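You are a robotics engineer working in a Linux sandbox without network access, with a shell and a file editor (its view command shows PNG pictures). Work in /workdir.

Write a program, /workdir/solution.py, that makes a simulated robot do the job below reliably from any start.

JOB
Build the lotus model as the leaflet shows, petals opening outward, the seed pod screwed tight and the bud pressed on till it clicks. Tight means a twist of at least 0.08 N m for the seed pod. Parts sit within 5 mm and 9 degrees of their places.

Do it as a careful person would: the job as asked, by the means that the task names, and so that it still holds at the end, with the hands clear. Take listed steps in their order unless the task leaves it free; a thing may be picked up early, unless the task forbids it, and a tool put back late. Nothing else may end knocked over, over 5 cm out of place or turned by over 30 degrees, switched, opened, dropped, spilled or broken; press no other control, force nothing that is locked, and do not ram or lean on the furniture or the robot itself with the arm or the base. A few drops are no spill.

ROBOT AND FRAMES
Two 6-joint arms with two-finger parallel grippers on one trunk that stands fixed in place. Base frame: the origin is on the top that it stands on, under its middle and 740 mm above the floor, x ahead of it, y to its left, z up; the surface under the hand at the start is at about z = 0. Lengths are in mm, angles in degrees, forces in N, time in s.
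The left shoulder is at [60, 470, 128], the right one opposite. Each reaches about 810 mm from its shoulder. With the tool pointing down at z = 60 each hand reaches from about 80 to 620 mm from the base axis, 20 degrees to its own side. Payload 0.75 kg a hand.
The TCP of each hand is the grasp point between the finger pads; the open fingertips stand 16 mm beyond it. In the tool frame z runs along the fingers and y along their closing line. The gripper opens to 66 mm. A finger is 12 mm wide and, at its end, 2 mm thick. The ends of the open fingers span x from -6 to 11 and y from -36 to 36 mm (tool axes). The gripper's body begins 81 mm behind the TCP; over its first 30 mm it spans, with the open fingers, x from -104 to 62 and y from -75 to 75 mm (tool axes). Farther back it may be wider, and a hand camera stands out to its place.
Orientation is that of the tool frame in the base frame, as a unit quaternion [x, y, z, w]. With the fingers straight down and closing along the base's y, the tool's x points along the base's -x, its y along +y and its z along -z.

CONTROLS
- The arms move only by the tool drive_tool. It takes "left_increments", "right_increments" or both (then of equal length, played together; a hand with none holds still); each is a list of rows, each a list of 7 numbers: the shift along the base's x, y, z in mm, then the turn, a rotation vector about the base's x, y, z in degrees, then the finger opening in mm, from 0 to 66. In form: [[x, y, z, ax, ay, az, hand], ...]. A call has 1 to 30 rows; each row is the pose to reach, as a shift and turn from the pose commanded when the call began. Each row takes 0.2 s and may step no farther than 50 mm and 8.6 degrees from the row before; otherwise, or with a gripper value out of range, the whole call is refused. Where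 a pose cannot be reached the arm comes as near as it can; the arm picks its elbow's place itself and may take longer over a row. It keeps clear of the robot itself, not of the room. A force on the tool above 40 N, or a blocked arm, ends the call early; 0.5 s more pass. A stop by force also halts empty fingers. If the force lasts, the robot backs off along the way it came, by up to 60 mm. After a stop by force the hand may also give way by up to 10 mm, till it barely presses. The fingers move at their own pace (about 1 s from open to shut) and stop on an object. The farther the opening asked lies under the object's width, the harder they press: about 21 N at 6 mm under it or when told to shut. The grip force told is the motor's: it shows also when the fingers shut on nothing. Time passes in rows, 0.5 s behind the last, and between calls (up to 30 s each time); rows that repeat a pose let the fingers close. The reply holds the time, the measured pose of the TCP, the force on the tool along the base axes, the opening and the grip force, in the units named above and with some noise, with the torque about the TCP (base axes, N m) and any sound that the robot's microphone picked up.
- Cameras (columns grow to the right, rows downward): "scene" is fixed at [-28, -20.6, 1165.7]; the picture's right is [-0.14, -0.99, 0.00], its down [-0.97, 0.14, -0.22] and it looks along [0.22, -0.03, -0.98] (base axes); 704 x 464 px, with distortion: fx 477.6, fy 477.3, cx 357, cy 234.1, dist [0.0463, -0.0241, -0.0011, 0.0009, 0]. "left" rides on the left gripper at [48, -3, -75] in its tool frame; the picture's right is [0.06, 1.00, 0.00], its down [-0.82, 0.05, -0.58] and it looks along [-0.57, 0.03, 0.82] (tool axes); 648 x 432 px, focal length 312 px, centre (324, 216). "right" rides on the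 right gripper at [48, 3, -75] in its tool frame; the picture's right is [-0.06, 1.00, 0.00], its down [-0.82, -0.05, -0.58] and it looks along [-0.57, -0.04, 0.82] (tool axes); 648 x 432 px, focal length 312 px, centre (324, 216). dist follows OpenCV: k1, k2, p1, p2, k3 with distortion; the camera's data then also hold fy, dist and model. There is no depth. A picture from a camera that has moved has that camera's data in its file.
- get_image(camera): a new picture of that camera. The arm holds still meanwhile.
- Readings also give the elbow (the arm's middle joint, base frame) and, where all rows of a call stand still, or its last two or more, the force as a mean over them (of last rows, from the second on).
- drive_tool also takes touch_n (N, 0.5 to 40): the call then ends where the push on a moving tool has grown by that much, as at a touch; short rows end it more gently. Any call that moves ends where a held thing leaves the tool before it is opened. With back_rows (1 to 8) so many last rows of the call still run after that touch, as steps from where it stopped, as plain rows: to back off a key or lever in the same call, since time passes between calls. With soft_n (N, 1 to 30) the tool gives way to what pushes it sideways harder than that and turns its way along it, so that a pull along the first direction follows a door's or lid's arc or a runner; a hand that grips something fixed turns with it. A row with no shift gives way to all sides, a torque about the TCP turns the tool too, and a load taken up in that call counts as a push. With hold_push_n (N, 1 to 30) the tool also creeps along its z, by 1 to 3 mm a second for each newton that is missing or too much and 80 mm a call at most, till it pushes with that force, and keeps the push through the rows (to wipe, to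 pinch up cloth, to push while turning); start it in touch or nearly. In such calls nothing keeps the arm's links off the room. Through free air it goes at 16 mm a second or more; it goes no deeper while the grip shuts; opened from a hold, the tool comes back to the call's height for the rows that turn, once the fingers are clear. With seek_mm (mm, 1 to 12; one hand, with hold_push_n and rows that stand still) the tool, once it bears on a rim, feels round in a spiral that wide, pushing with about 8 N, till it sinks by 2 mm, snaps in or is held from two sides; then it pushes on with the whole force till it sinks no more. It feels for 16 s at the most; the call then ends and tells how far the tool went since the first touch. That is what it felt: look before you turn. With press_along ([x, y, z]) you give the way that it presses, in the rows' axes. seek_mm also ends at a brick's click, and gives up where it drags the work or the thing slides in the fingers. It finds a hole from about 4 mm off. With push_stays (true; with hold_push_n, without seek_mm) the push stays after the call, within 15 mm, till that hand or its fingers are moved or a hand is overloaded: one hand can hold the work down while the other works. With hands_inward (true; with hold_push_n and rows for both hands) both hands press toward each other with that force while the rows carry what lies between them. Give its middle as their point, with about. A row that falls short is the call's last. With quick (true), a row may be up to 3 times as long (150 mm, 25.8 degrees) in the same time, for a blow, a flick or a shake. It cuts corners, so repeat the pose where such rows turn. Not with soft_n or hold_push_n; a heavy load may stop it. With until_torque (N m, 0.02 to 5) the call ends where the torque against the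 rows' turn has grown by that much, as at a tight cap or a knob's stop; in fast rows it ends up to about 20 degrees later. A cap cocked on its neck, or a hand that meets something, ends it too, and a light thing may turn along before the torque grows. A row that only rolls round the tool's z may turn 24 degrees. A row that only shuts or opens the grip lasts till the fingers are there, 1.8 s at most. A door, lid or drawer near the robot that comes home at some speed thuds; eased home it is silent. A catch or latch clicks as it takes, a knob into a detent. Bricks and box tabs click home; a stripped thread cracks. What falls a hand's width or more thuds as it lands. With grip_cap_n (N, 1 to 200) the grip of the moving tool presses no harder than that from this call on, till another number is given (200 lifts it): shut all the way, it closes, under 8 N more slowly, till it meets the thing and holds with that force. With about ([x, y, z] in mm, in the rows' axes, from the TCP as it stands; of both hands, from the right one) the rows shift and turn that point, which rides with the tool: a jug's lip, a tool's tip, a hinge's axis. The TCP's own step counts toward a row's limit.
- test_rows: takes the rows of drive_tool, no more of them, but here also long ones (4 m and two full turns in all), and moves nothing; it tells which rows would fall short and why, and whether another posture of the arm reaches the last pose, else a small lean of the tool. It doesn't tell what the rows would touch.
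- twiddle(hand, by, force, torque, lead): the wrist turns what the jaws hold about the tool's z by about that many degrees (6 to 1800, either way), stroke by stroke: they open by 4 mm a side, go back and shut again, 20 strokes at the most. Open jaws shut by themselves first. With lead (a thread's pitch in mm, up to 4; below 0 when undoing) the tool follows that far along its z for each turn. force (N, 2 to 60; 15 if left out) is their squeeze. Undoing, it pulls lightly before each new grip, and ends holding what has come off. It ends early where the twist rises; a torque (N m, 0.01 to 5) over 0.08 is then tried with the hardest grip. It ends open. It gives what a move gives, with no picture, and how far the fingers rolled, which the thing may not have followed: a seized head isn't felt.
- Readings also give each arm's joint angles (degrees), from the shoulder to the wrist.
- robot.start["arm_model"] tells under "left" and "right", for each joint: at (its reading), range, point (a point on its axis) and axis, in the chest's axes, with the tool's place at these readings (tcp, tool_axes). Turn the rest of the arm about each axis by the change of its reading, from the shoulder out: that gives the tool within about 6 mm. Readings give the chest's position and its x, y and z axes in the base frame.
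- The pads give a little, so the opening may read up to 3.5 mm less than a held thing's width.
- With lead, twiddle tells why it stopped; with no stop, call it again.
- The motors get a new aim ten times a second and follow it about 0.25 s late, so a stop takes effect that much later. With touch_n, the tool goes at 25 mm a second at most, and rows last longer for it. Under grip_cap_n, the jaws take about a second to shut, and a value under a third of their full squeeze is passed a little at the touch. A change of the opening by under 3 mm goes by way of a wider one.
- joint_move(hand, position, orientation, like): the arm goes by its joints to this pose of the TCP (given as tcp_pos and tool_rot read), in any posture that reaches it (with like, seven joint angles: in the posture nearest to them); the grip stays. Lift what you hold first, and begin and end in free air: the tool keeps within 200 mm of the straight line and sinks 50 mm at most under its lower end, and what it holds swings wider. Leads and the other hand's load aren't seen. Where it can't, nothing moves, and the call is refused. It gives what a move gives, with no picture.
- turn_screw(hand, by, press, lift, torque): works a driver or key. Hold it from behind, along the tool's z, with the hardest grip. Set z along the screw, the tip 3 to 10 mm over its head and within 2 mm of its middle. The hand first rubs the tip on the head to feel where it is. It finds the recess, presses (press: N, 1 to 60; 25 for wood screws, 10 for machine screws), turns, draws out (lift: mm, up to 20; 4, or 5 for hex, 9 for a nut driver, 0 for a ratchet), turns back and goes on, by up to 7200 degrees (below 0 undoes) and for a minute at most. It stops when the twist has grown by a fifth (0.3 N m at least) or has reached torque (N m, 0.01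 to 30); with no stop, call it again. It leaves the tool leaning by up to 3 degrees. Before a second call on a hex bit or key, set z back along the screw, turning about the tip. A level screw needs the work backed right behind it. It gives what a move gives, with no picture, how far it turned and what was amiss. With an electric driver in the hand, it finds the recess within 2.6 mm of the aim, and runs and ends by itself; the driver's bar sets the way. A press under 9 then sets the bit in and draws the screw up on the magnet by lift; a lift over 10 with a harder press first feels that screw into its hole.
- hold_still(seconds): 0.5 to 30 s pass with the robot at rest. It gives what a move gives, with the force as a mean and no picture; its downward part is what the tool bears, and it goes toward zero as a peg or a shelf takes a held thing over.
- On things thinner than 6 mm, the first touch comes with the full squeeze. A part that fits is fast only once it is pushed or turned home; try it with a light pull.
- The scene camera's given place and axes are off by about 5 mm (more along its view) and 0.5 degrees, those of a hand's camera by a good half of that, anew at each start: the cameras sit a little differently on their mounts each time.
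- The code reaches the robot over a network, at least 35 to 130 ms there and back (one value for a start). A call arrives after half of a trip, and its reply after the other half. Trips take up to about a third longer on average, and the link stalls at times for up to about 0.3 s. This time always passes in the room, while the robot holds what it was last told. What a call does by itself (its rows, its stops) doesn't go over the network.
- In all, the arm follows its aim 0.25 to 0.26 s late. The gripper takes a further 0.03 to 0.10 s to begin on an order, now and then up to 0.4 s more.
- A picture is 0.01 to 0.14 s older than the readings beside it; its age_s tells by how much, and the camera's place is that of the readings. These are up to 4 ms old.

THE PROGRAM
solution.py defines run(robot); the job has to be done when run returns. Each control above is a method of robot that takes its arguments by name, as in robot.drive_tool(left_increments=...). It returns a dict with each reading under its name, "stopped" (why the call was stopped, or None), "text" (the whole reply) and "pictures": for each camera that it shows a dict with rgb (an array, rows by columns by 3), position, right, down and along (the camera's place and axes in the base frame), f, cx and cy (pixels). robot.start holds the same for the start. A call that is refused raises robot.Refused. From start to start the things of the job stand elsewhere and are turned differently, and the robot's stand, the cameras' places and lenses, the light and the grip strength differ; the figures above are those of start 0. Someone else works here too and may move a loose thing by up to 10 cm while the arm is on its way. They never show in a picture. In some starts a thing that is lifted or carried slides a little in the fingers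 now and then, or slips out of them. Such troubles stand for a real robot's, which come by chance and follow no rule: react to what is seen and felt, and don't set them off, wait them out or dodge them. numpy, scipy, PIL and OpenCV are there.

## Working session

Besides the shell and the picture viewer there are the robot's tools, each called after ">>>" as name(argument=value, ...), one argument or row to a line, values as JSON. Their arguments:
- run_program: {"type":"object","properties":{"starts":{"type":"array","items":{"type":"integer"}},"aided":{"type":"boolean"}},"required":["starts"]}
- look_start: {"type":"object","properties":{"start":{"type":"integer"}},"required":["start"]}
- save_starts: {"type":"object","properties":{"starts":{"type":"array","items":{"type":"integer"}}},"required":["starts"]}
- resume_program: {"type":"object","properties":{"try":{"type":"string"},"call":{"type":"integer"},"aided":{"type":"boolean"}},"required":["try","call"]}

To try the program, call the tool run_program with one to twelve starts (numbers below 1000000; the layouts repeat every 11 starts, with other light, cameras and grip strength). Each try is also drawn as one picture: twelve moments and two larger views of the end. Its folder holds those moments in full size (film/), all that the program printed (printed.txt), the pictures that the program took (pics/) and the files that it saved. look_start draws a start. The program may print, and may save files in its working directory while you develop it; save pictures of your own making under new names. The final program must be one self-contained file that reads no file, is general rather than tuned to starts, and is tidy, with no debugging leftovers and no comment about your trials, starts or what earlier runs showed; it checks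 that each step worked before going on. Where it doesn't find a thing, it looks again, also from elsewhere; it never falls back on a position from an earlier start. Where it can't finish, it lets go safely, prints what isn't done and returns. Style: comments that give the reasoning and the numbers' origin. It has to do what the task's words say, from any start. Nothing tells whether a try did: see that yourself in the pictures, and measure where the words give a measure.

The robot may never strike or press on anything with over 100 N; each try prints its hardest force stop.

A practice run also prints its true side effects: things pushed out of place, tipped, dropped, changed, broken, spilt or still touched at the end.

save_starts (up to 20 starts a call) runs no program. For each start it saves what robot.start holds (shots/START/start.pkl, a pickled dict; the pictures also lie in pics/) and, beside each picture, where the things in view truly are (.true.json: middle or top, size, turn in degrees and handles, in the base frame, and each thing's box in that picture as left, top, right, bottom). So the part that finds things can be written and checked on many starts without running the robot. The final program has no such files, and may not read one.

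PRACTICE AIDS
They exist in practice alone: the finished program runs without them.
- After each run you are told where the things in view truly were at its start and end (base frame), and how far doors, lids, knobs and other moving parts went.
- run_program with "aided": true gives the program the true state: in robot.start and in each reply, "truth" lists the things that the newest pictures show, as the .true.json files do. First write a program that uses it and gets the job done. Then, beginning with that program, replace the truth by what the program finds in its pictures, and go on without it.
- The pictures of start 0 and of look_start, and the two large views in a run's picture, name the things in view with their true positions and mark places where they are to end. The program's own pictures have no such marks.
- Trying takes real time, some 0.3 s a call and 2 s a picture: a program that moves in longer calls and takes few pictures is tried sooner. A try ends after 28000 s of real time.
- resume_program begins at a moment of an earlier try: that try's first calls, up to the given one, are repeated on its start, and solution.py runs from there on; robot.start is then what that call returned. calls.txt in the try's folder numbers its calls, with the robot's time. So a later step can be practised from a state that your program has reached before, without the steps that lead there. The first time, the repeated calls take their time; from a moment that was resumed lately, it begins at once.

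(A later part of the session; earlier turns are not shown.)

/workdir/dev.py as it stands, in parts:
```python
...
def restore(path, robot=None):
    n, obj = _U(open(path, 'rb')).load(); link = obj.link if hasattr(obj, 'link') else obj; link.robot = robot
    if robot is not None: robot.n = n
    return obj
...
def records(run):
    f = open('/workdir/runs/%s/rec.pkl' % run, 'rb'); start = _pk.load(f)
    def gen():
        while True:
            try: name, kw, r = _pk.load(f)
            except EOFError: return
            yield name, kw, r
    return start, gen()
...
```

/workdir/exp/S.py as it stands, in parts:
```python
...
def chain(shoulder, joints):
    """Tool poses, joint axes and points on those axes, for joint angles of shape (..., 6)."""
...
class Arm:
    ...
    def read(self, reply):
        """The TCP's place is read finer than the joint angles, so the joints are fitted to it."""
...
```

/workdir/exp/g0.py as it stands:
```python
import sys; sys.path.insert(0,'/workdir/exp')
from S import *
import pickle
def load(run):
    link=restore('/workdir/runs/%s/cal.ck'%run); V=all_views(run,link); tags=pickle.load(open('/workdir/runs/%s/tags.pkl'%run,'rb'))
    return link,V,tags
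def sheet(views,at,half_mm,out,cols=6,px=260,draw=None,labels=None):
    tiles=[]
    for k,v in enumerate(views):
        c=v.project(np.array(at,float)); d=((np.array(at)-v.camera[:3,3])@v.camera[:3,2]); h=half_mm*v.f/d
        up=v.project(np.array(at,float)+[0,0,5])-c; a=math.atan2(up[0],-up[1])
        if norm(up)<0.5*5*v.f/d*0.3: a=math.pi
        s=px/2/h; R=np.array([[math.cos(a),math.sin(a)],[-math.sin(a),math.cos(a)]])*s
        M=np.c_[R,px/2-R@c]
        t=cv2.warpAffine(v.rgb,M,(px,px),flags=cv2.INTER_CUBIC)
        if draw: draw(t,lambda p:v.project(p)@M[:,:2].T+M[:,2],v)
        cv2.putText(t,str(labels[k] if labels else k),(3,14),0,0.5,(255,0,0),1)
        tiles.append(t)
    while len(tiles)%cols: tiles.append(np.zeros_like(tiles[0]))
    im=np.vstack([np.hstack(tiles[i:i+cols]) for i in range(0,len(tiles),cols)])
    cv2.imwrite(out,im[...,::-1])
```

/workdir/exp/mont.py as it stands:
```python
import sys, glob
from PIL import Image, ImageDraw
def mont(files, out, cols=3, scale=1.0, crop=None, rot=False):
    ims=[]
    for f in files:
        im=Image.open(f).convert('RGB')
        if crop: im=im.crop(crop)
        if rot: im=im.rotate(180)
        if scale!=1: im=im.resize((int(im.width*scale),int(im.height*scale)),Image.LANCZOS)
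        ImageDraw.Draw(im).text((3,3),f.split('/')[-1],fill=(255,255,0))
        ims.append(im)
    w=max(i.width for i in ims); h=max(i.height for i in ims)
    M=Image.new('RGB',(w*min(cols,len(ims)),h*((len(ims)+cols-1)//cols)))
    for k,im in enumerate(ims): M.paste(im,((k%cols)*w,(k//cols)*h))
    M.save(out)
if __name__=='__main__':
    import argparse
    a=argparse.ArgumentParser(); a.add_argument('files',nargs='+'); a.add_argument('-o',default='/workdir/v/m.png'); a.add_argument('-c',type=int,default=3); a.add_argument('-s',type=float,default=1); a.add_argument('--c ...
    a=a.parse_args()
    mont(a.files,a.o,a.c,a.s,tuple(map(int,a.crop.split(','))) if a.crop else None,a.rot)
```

View /workdir/v/g_stem.png

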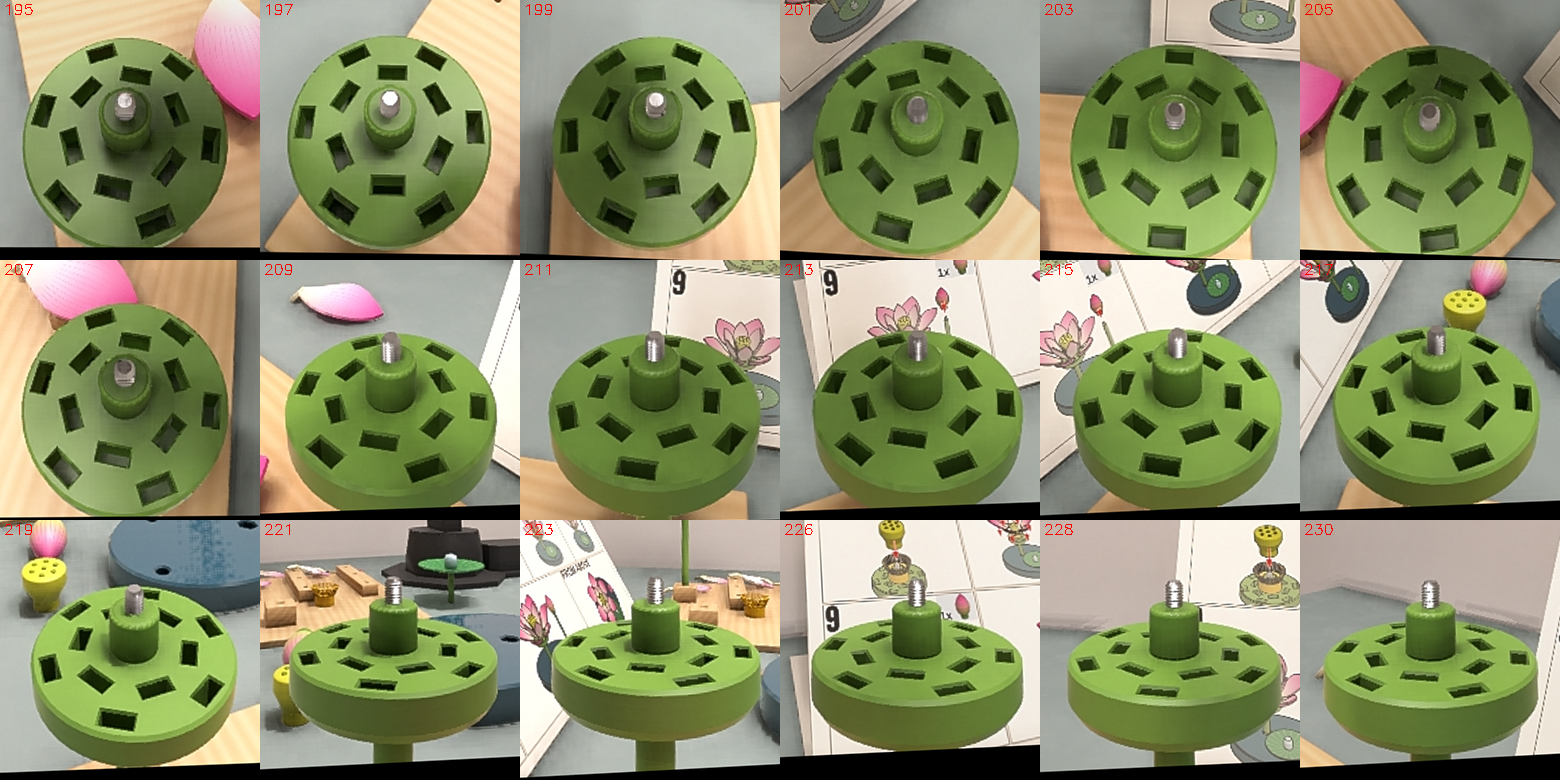

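View /workdir/v/g_large.png

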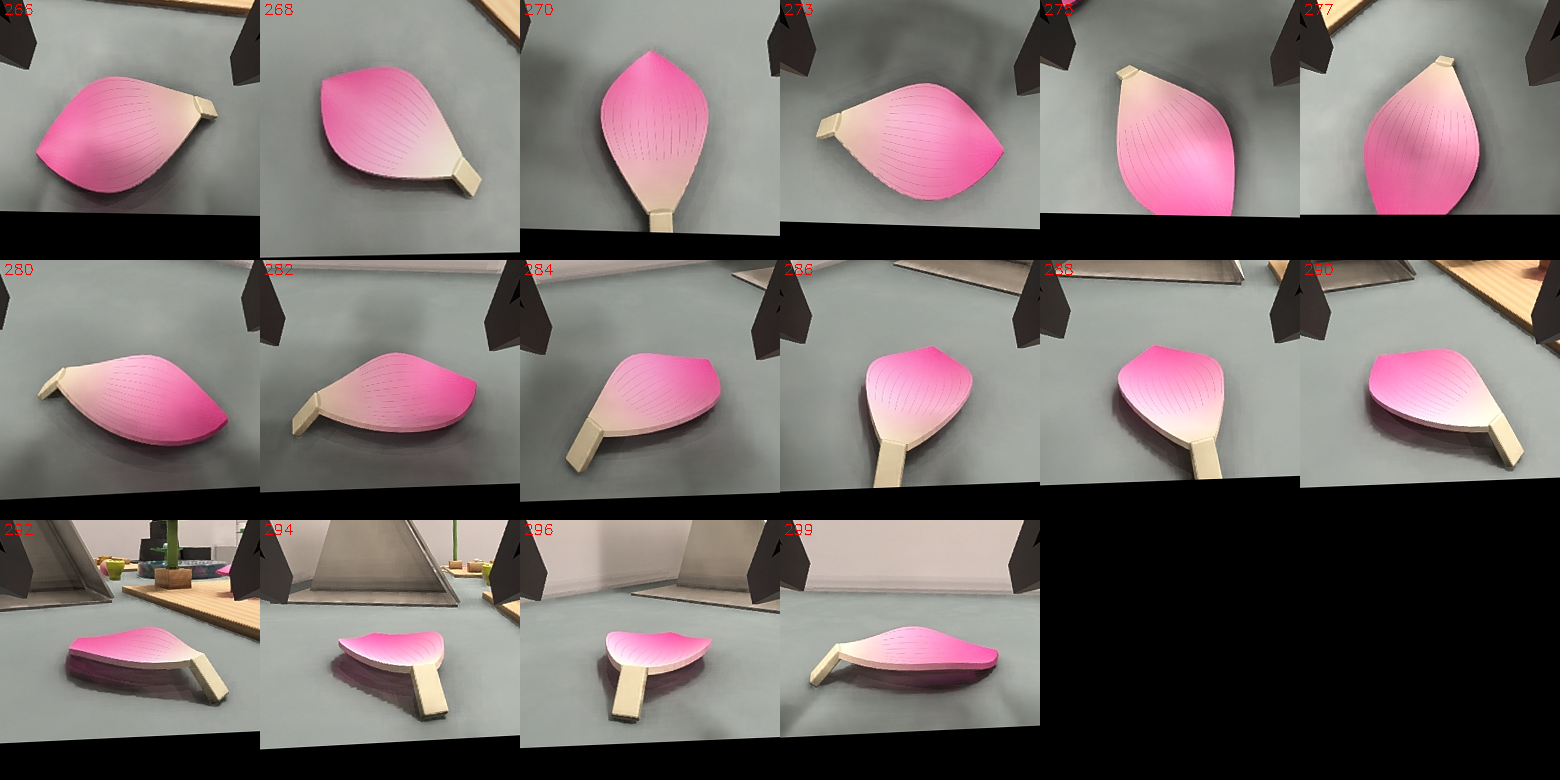

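View /workdir/v/g_pod.png

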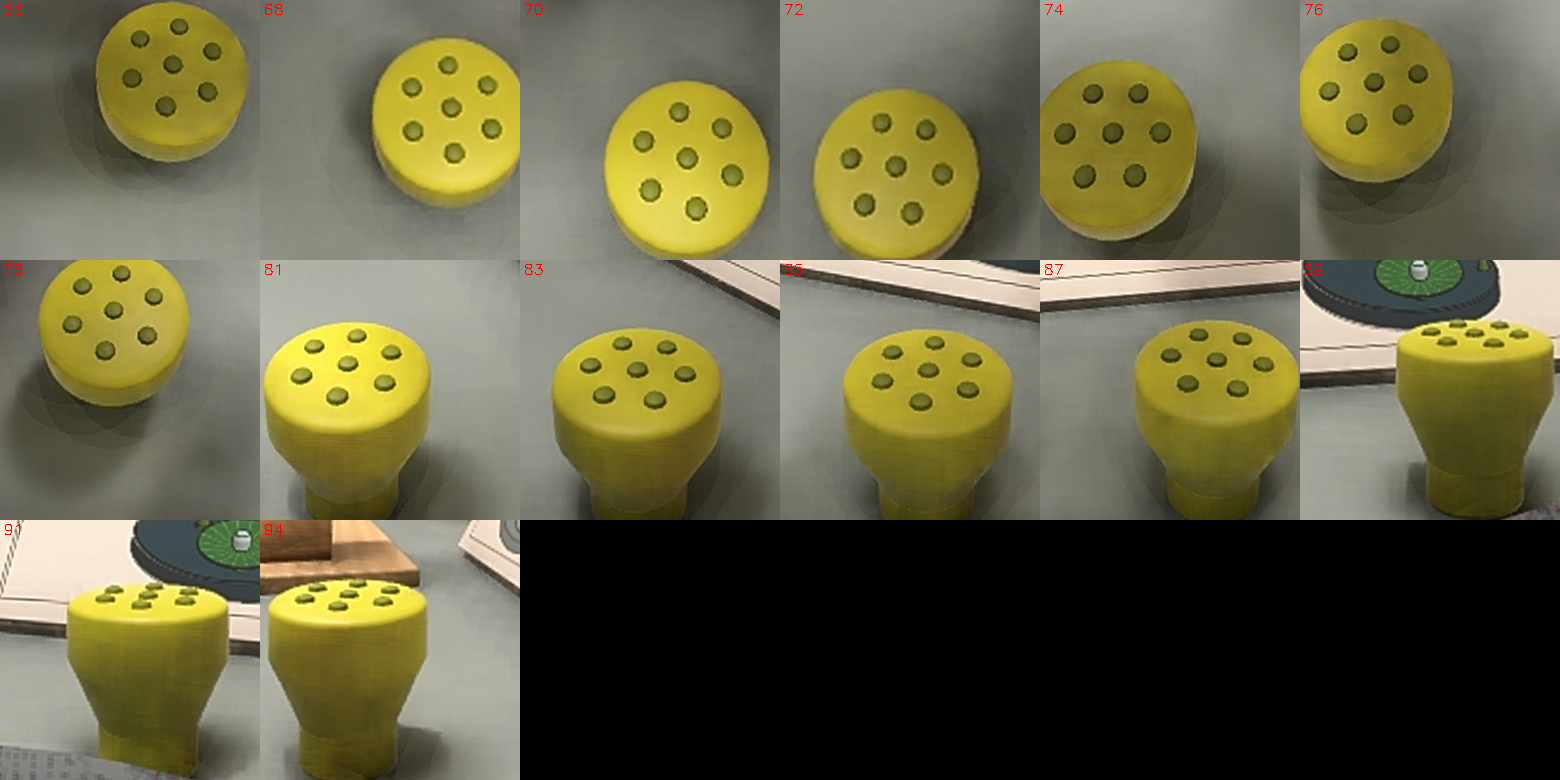

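View /workdir/v/g_bud.png

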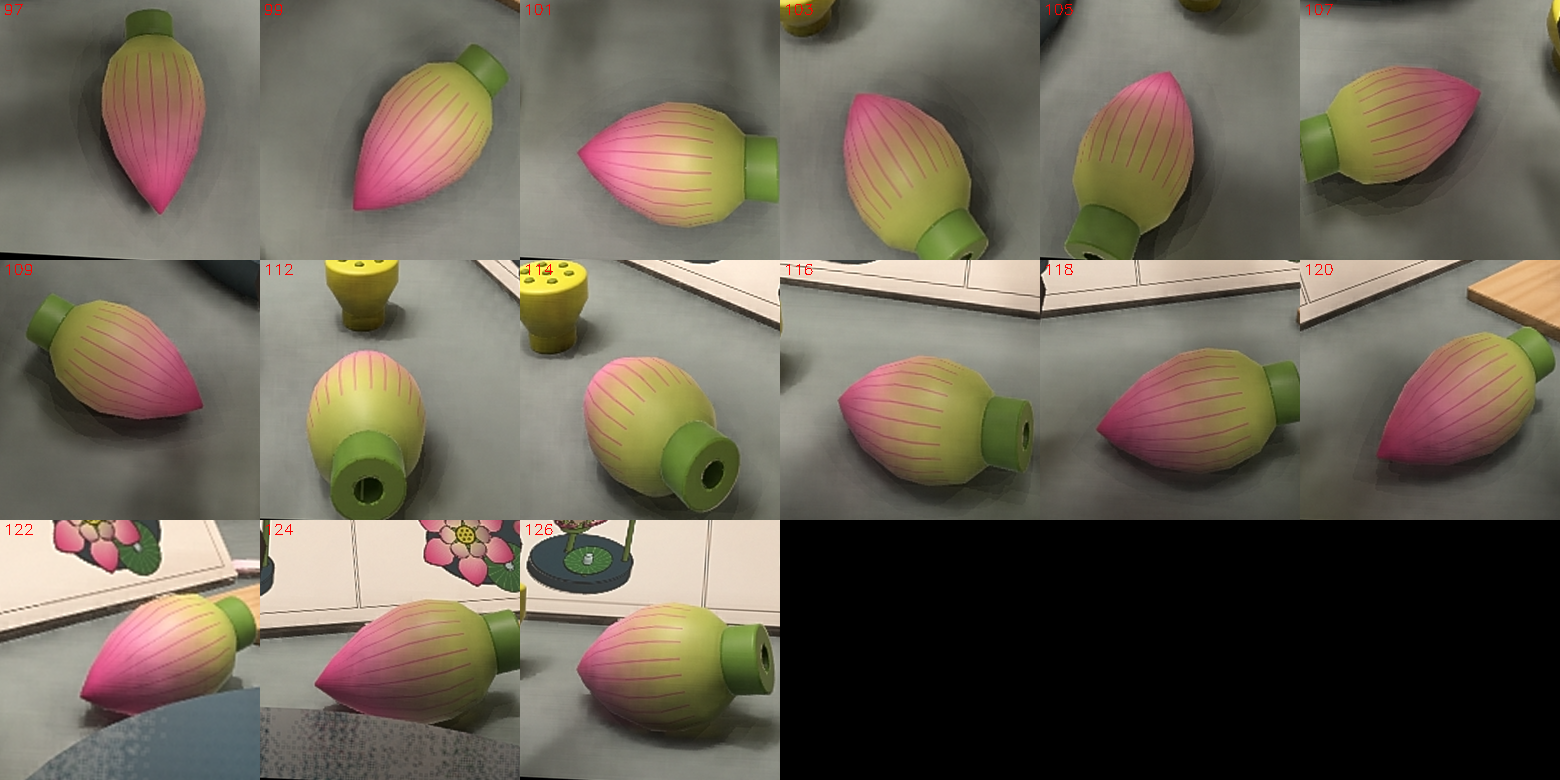

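```bash
cd /workdir/exp && cat > g2.py <<'E'
from g0 import *
link,V,tags=load('008_start6')
for name,at,h in (('stemlow',(495,368,45),65),('base',(328,-40,26),115),('small',(199,-77,6),50),('leaf',(196,-200,35),55),('ring',(522,-313,12),30)):
    ns=[n for n in tags if tags[n]==name]
    sheet([V[n] for n in ns],at,h,'/workdir/v/h_%s.png'%name,labels=ns,**(dict(px=390,cols=4) if name=='base' else {}))
ns=[n for n in tags if tags[n]=='hand']
sheet([V[n] for n in ns],(250,170,290),150,'/workdir/v/h_hand.png',labels=ns,cols=5,px=310)
link,V,tags=load('008_start2')
for name,at,h in (('ring',(98,-210,12),30),('base',(307,-27,26),115)):
    ns=[n for n in tags if tags[n]==name]
    sheet([V[n] for n in ns],at,h,'/workdir/v/i_%s.png'%name,labels=ns,**(dict(px=390,cols=4) if name=='base' else {}))
E
python3 g2.py
```

```text
(no output)
```

View /workdir/v/h_stemlow.png

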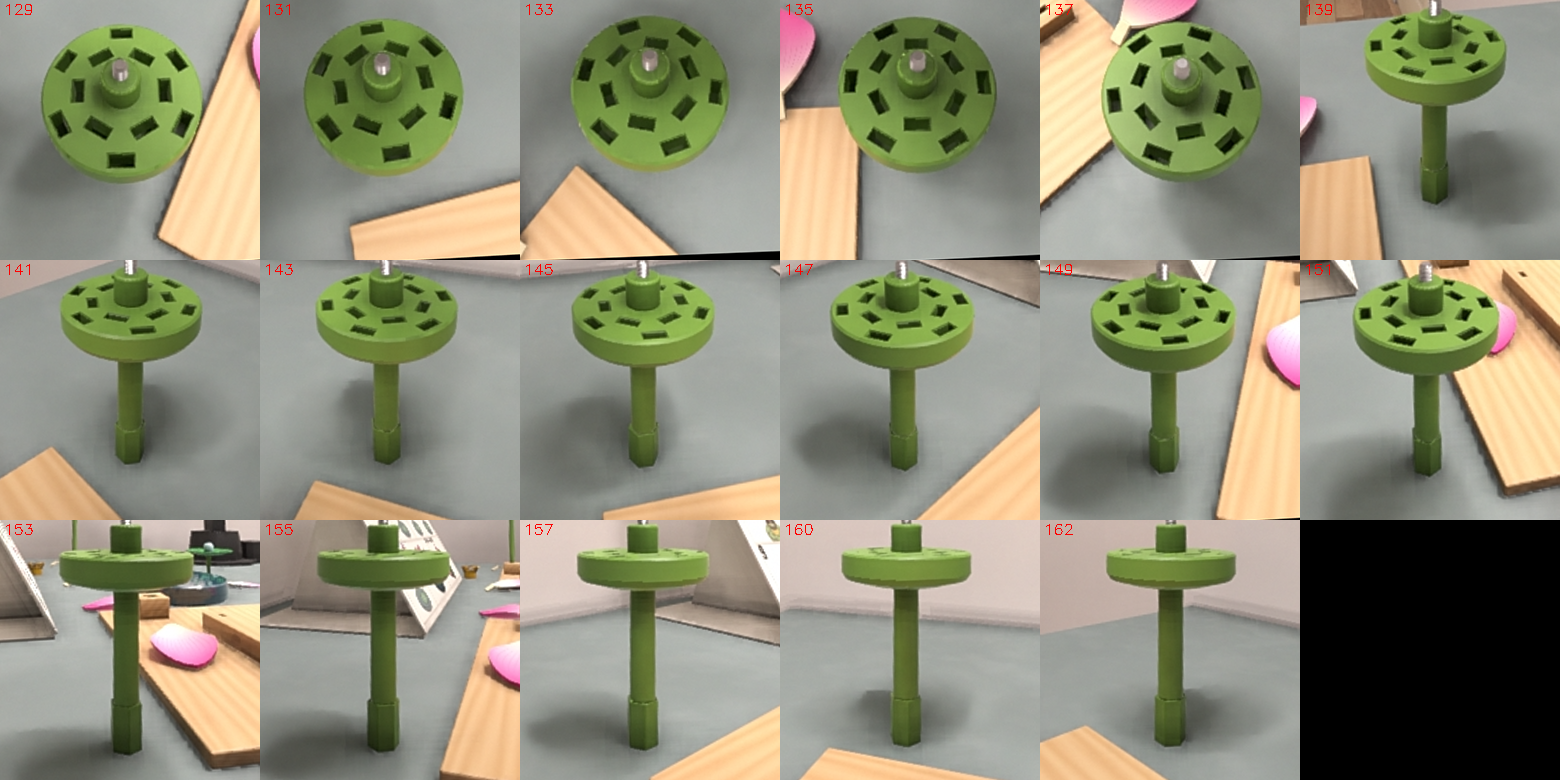

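View /workdir/v/h_small.png

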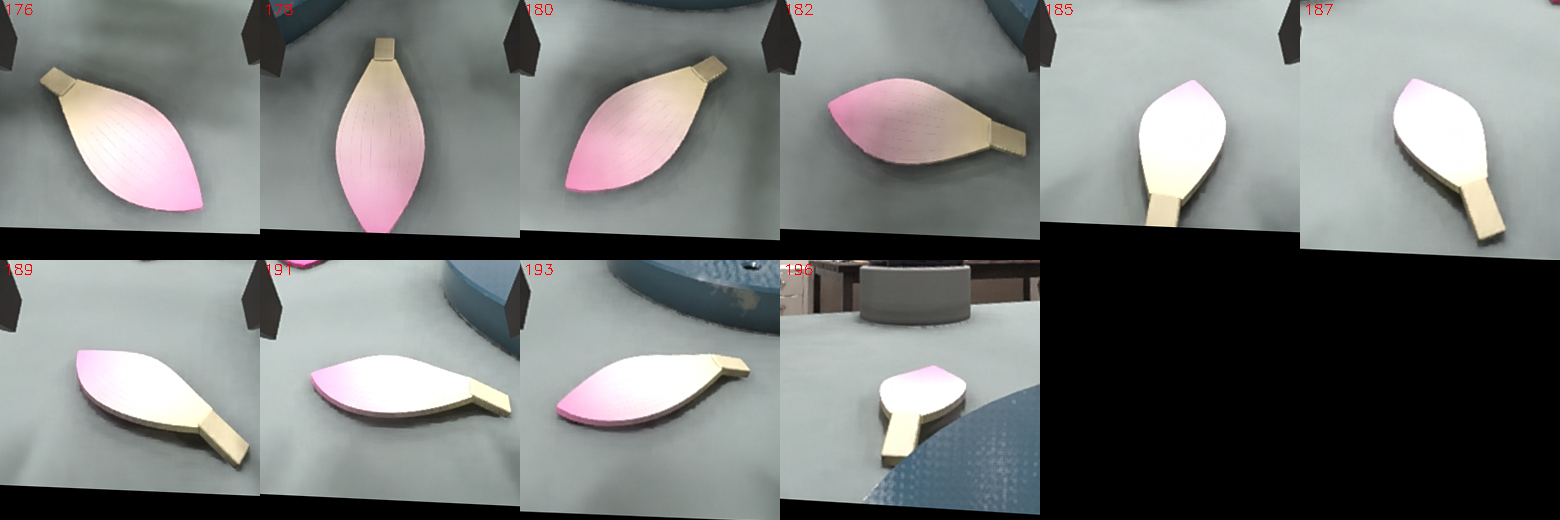

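View /workdir/v/h_leaf.png

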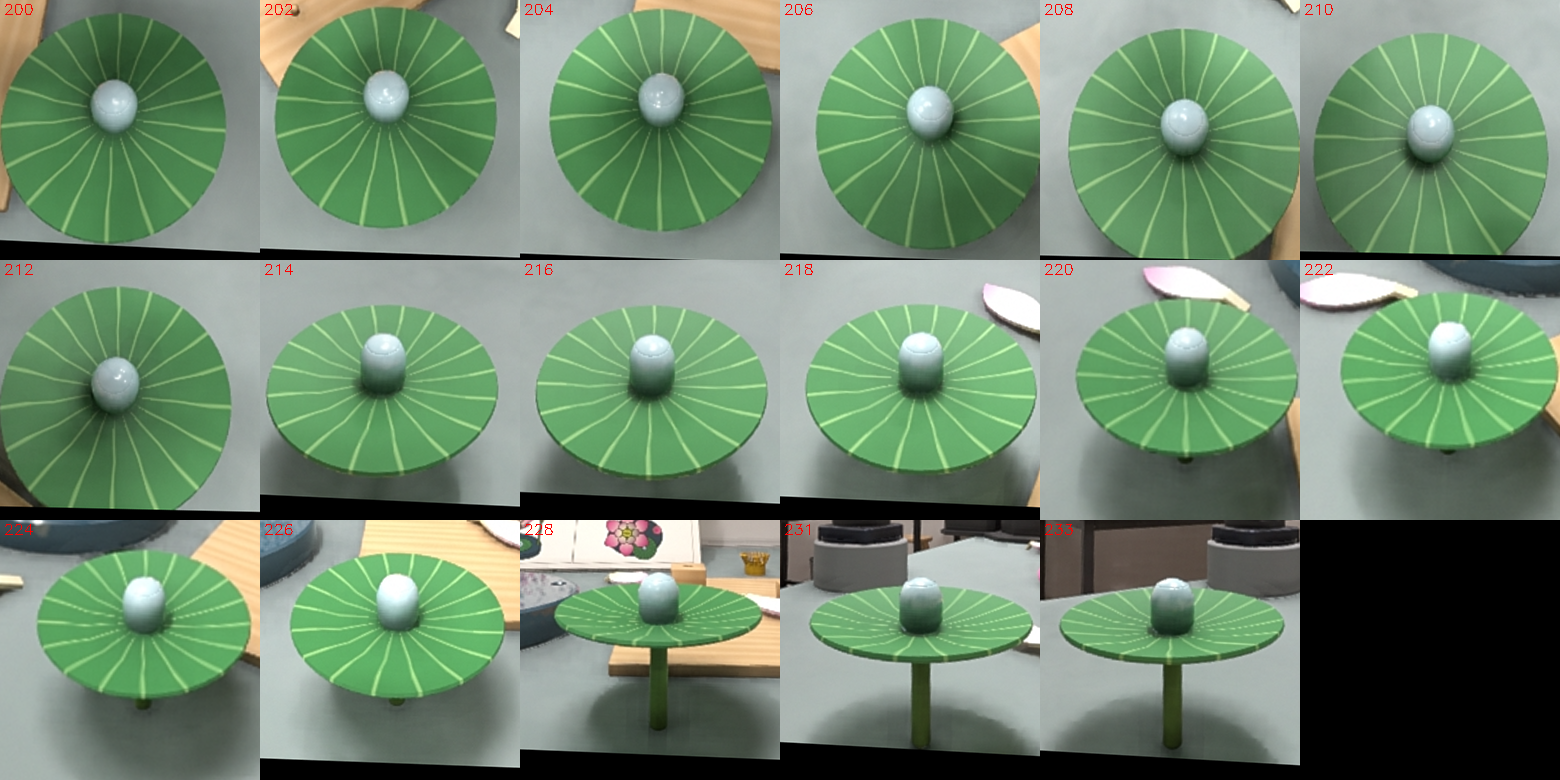

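View /workdir/v/i_ring.png

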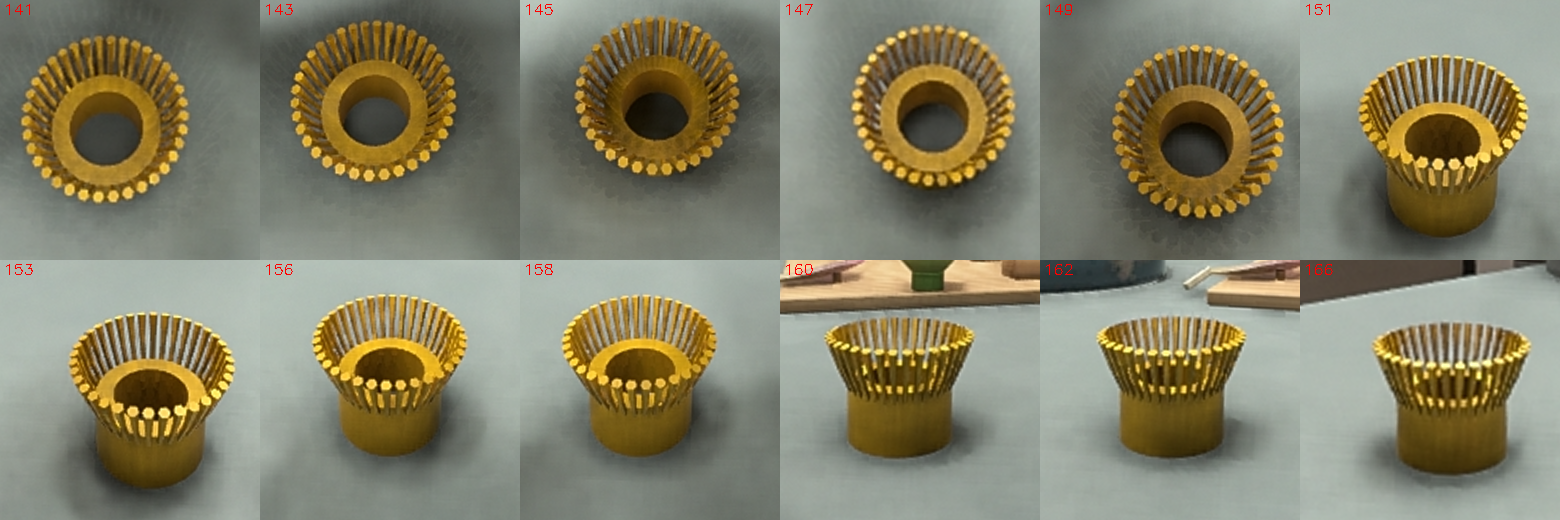

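View /workdir/v/i_base.png

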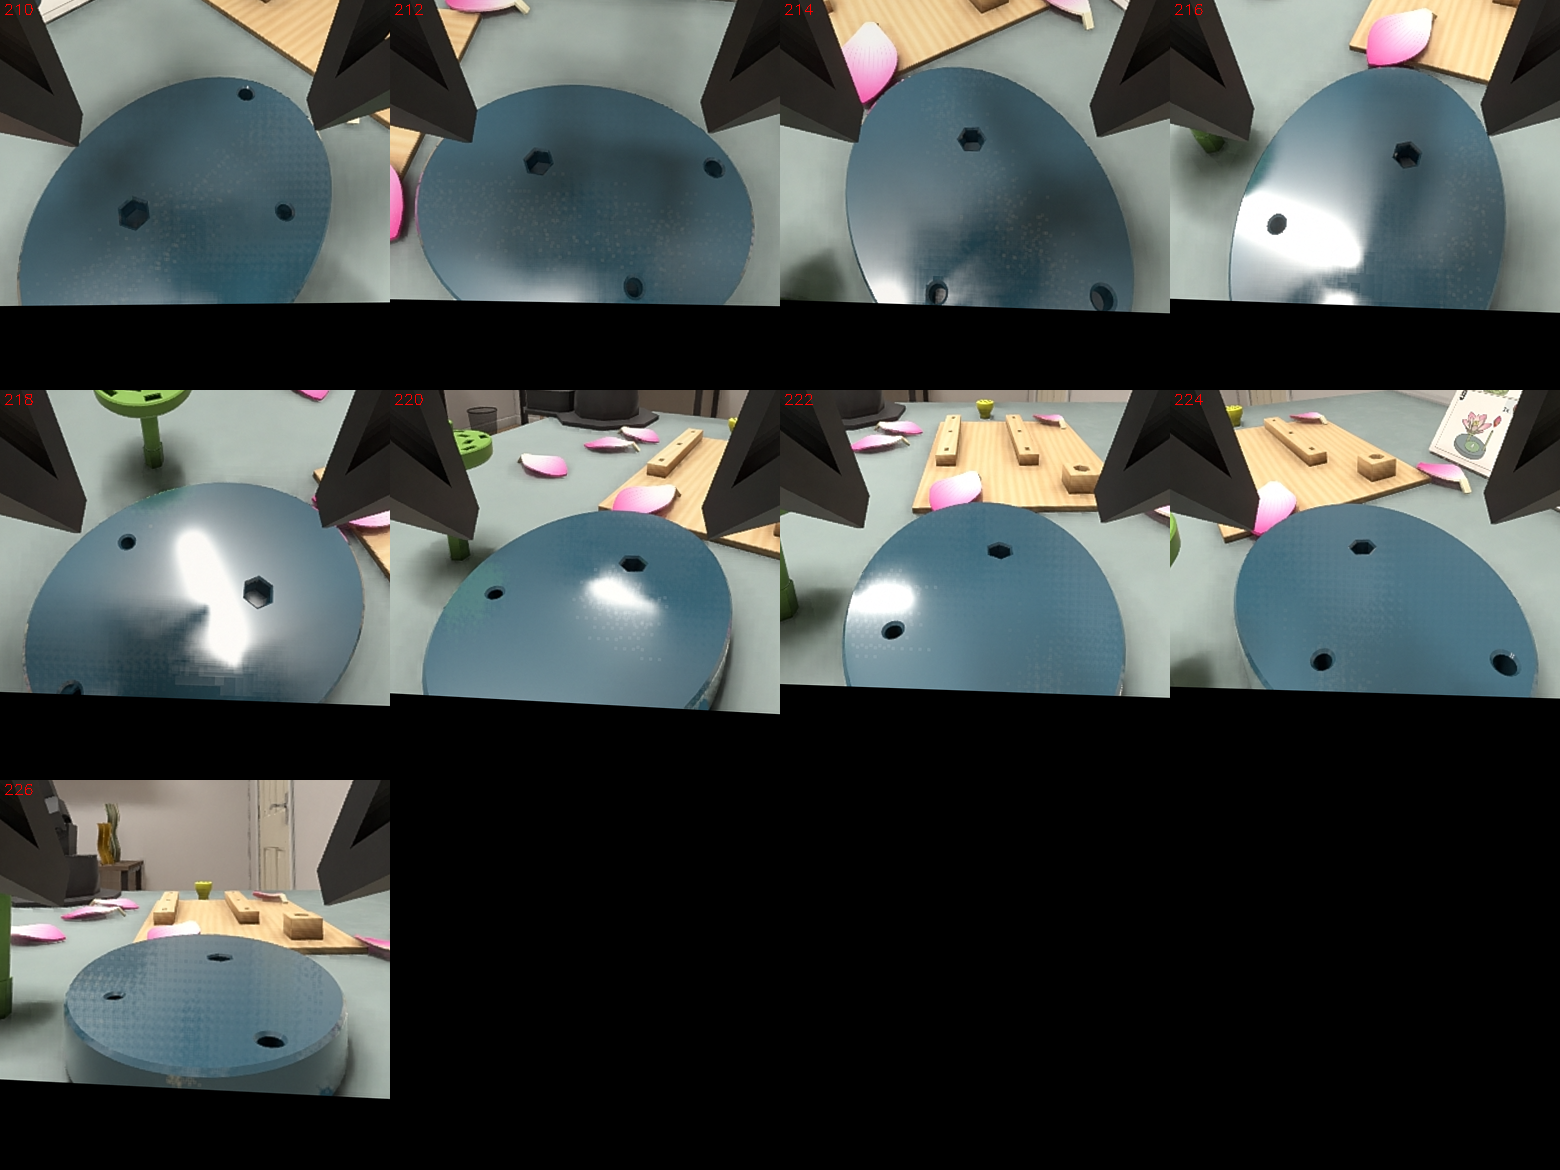

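View /workdir/v/h_hand.png

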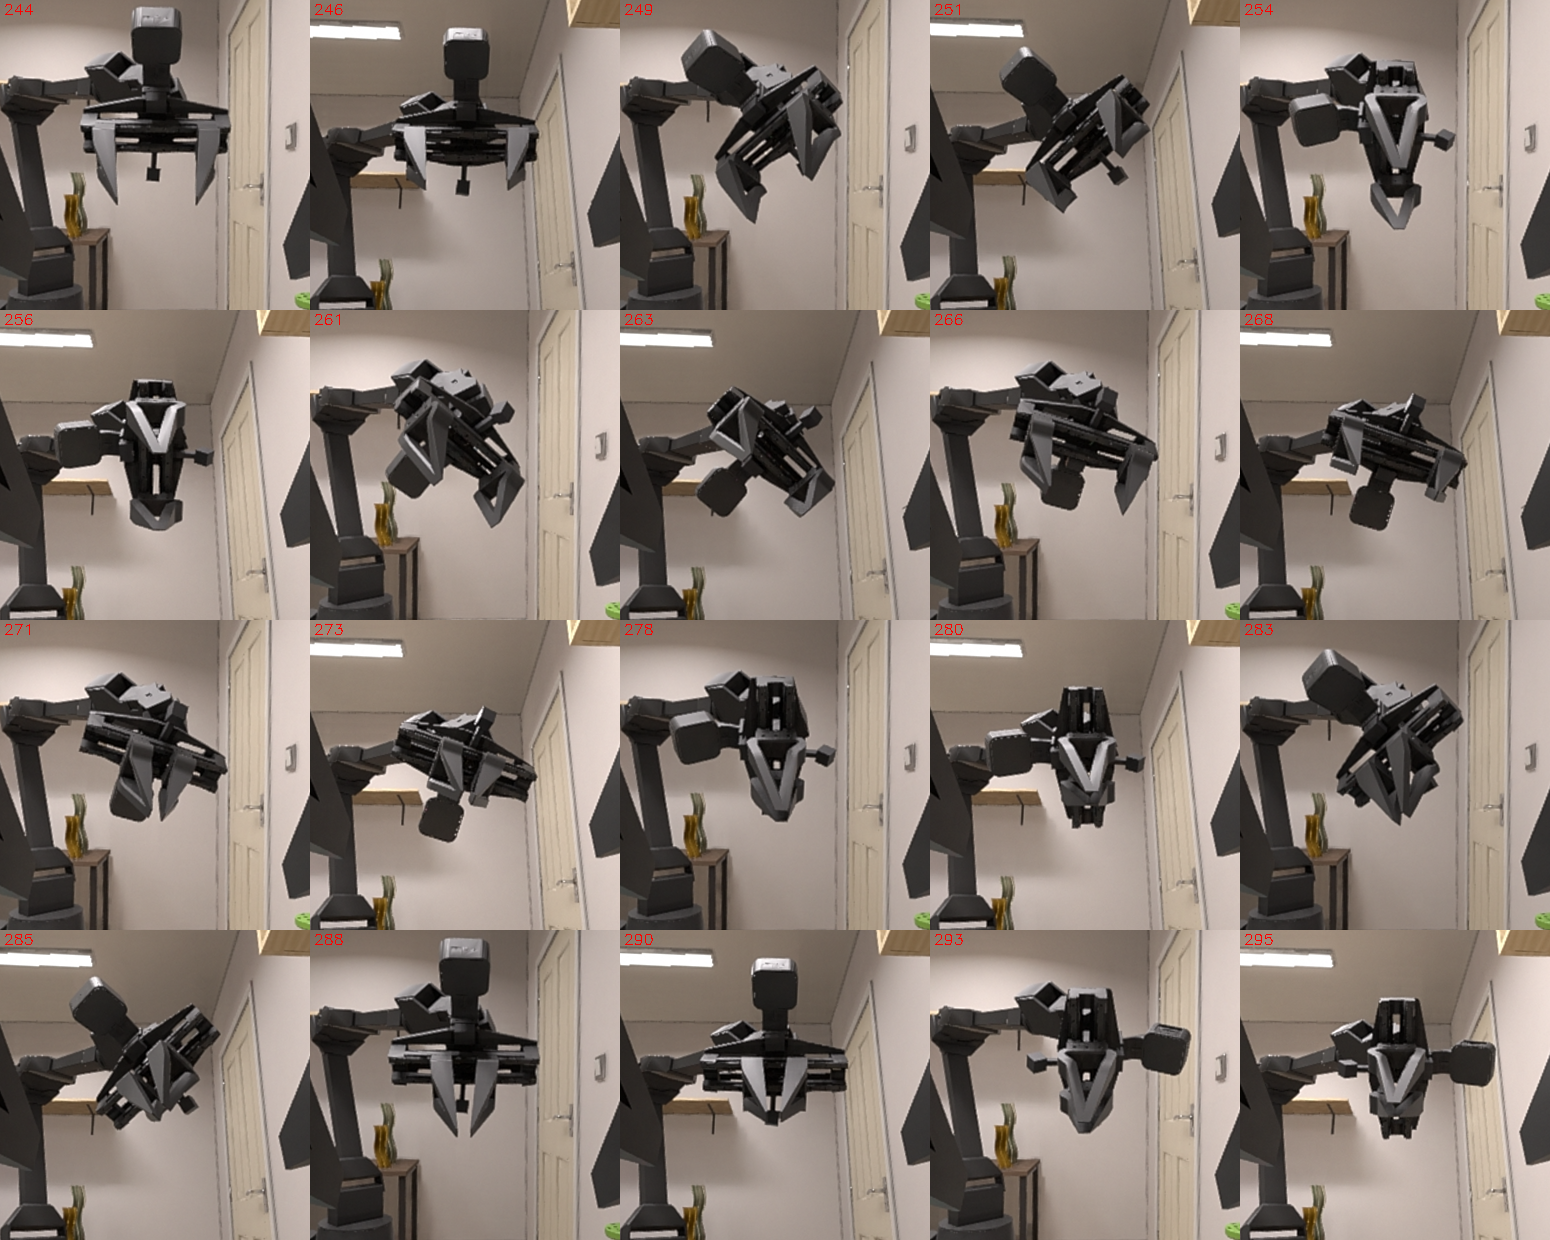

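View /workdir/v/g_stalk.png

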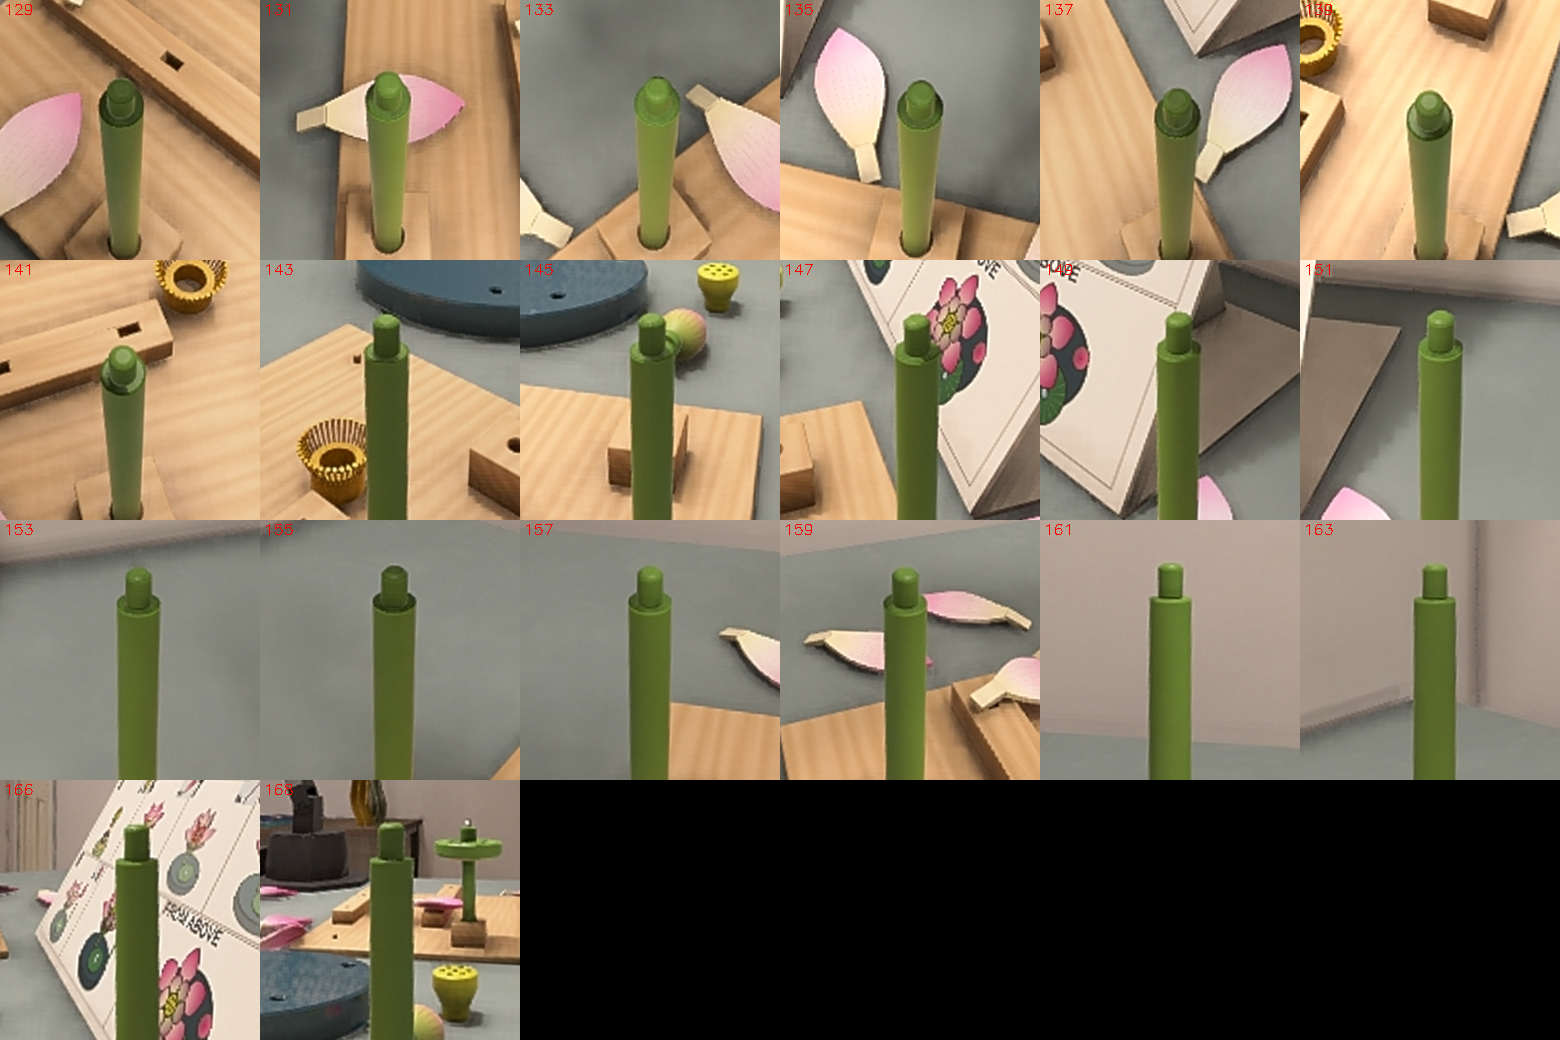

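```bash
cd /workdir
cat > exp/g3.py <<'E'
from g0 import *
import json
for run,n in (('008_start0',260),('008_start6',221)):
    link=restore('/workdir/runs/%s/cal.ck'%run); start,g=records(run)
    print(start['pictures']['scene']['position'])
    for k,(name,kw,r) in enumerate(g,1):
        if k==n:
            for a in link.arms: a.read(r)
            a=link.arms[1]; T,ax,pts=chain(a.shoulder,a.joints+a.offsets); print(a.joints,'\n',pts,'\n',T[:3,3],r['right_elbow'])
for s in range(11):
    t=json.load(open(glob.glob('/workdir/shots/%d/pics/*scene.true.json'%s)[0])) if 0 else None
E
cd exp; python3 g3.py; ls ../shots/1 ../shots/1/pics; python3 - <<'E'
import json,glob
for s in range(11):
    seen={}
    for f in glob.glob('/workdir/shots/%d/**/*.true.json'%s,recursive=True):
        d=json.load(open(f))
        for t in (d if isinstance(d,list) else d.get('things',[])):
            if 'petal' not in t['name']: seen[t['name']]=(t['centre'],t.get('yaw'),t.get('tilt'))
    print(s,seen)
E
```

```text
[ -28.   -20.6 1165.7]
[ -62.13   19.02  120.93   54.09   83.42 -144.09] 
 [[  60.   -470.    128.  ]
 [  60.   -470.    128.  ]
 [ 134.86 -602.59  393.26]
 [ 229.67 -770.52  163.45]
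 [ 229.67 -770.52  163.45]
 [ 229.67 -770.52  163.45]] 
 [ 321.64 -625.41   61.54] [132.6, -607.0, 390.5]
[  63.2  102.3 1133.1]
[ 65.08 -56.02 146.44  -4.58  57.97   0.83] 
 [[  60.   -470.    128.  ]
 [  60.   -470.    128.  ]
 [ -31.34 -664.56  345.6 ]
 [  96.14 -393.01  342.66]
 [  96.14 -393.01  342.66]
 [  96.14 -393.01  342.66]] 
 [ 151.03 -295.09  177.44] [-30.6, -664.0, 343.8]
../shots/1:
pics
start.pkl

../shots/1/pics:
000_left.json
000_left.png
000_left.true.json
000_right.json
000_right.png
000_right.true.json
000_scene.json
000_scene.png
000_scene.true.json
0 {'blue pond base': ([216.0, -109.0, 13.0], 16.0, 0), 'flower stem': ([363.0, 83.0, 70.0], -90.0, 0), 'yellow stamen ring': ([300.0, -332.0, 20.0], 25.0, 0), 'bud stalk': ([391.0, -395.0, 84.0], -90.0, 0)}
1 {'blue pond base': ([315.0, 46.0, 13.0], -89.0, 0), 'flower stem': ([415.0, 285.0, 66.0], -96.0, 0), 'yellow stamen ring': ([165.0, -320.0, 12.0], 25.0, 0), 'bud stalk': ([441.0, -245.0, 84.0], -90.0, 0)}
2 {'blue pond base': ([307.0, -27.0, 13.0], -90.0, 0), 'flower stem': ([183.0, -22.0, 58.0], -92.0, 0), 'yellow stamen ring': ([98.0, -210.0, 12.0], -4.0, 0), 'bud stalk': ([441.0, -345.0, 84.0], -90.0, 0)}
3 {'blue pond base': ([293.0, 44.0, 13.0], -87.0, 0), 'flower stem': ([461.0, 124.0, 58.0], -115.0, 0), 'yellow stamen ring': ([472.0, -52.0, 12.0], -151.0, 0), 'bud stalk': ([441.0, -245.0, 84.0], -90.0, 0)}
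4 {'blue pond base': ([375.0, 80.0, 13.0], 176.0, 0), 'flower stem': ([413.0, 233.0, 70.0], -90.0, 0), 'yellow stamen ring': ([326.0, -201.0, 20.0], -126.0, 0), 'bud stalk': ([441.0, -245.0, 84.0], -90.0, 0)}
5 {'blue pond base': ([274.0, 93.0, 13.0], 175.0, 0), 'flower stem': ([463.0, 104.0, 58.0], 78.0, 0), 'yellow stamen ring': ([523.0, -211.0, 12.0], 122.0, 0), 'bud stalk': ([441.0, -245.0, 84.0], -90.0, 0), 'round lotus leaf': ([413.0, -86.0, 41.0], -86.0, 0)}
6 {'blue pond base': ([328.0, -40.0, 13.0], -90.0, 0), 'flower stem': ([495.0, 368.0, 58.0], -153.0, 0), 'yellow stamen ring': ([522.0, -313.0, 12.0], -90.0, 0), 'bud stalk': ([441.0, -345.0, 84.0], -90.0, 0)}
7 {'blue pond base': ([393.0, 67.0, 13.0], -3.0, 0), 'flower stem': ([413.0, 233.0, 70.0], -90.0, 0), 'yellow stamen ring': ([232.0, -290.0, 16.0], 21.0, 24), 'bud stalk': ([441.0, -245.0, 84.0], -90.0, 0)}
8 {'blue pond base': ([375.0, 59.0, 13.0], -19.0, 0), 'flower stem': ([454.0, 504.0, 58.0], -89.0, 0), 'yellow stamen ring': ([593.0, -286.0, 12.0], -87.0, 0), 'bud stalk': ([441.0, -245.0, 84.0], -90.0, 0)}
9 {'blue pond base': ([340.0, -36.0, 13.0], -91.0, 0), 'flower stem': ([512.0, 284.0, 58.0], -164.0, 0), 'yellow stamen ring': ([567.0, -321.0, 12.0], 157.0, 0), 'bud stalk': ([441.0, -345.0, 84.0], -90.0, 0), 'round lotus leaf': ([411.0, -227.0, 45.0], -90.0, 0)}
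10 {'blue pond base': ([355.0, 0.0, 13.0], -87.0, 0), 'flower stem': ([368.0, 186.0, 66.0], -172.0, 0), 'yellow stamen ring': ([188.0, -327.0, 12.0], -77.0, 0), 'bud stalk': ([441.0, -295.0, 84.0], -90.0, 0), 'round lotus leaf': ([411.0, -177.0, 45.0], -90.0, 0)}
```

```bash
cd /workdir && ls runs/008_start6/film | head -20; python3 exp/mont.py $(for s in 0 2 5 6 8 9; do echo shots/$s/pics/000_scene.png; done) -o v/a.png -c 3 -s 0.75; python3 exp/mont.py $(ls runs/008_start6/film/* | tail -2) -o v/b.png -c 2 -s 0.8
```

```text
00_0s.png
01_26s.png
02_52s.png
03_73s.png
04_101s.png
05_141s.png
06_180s.png
07_227s.png
08_283s.png
09_335s.png
10_420s.png
11_515s.png
```

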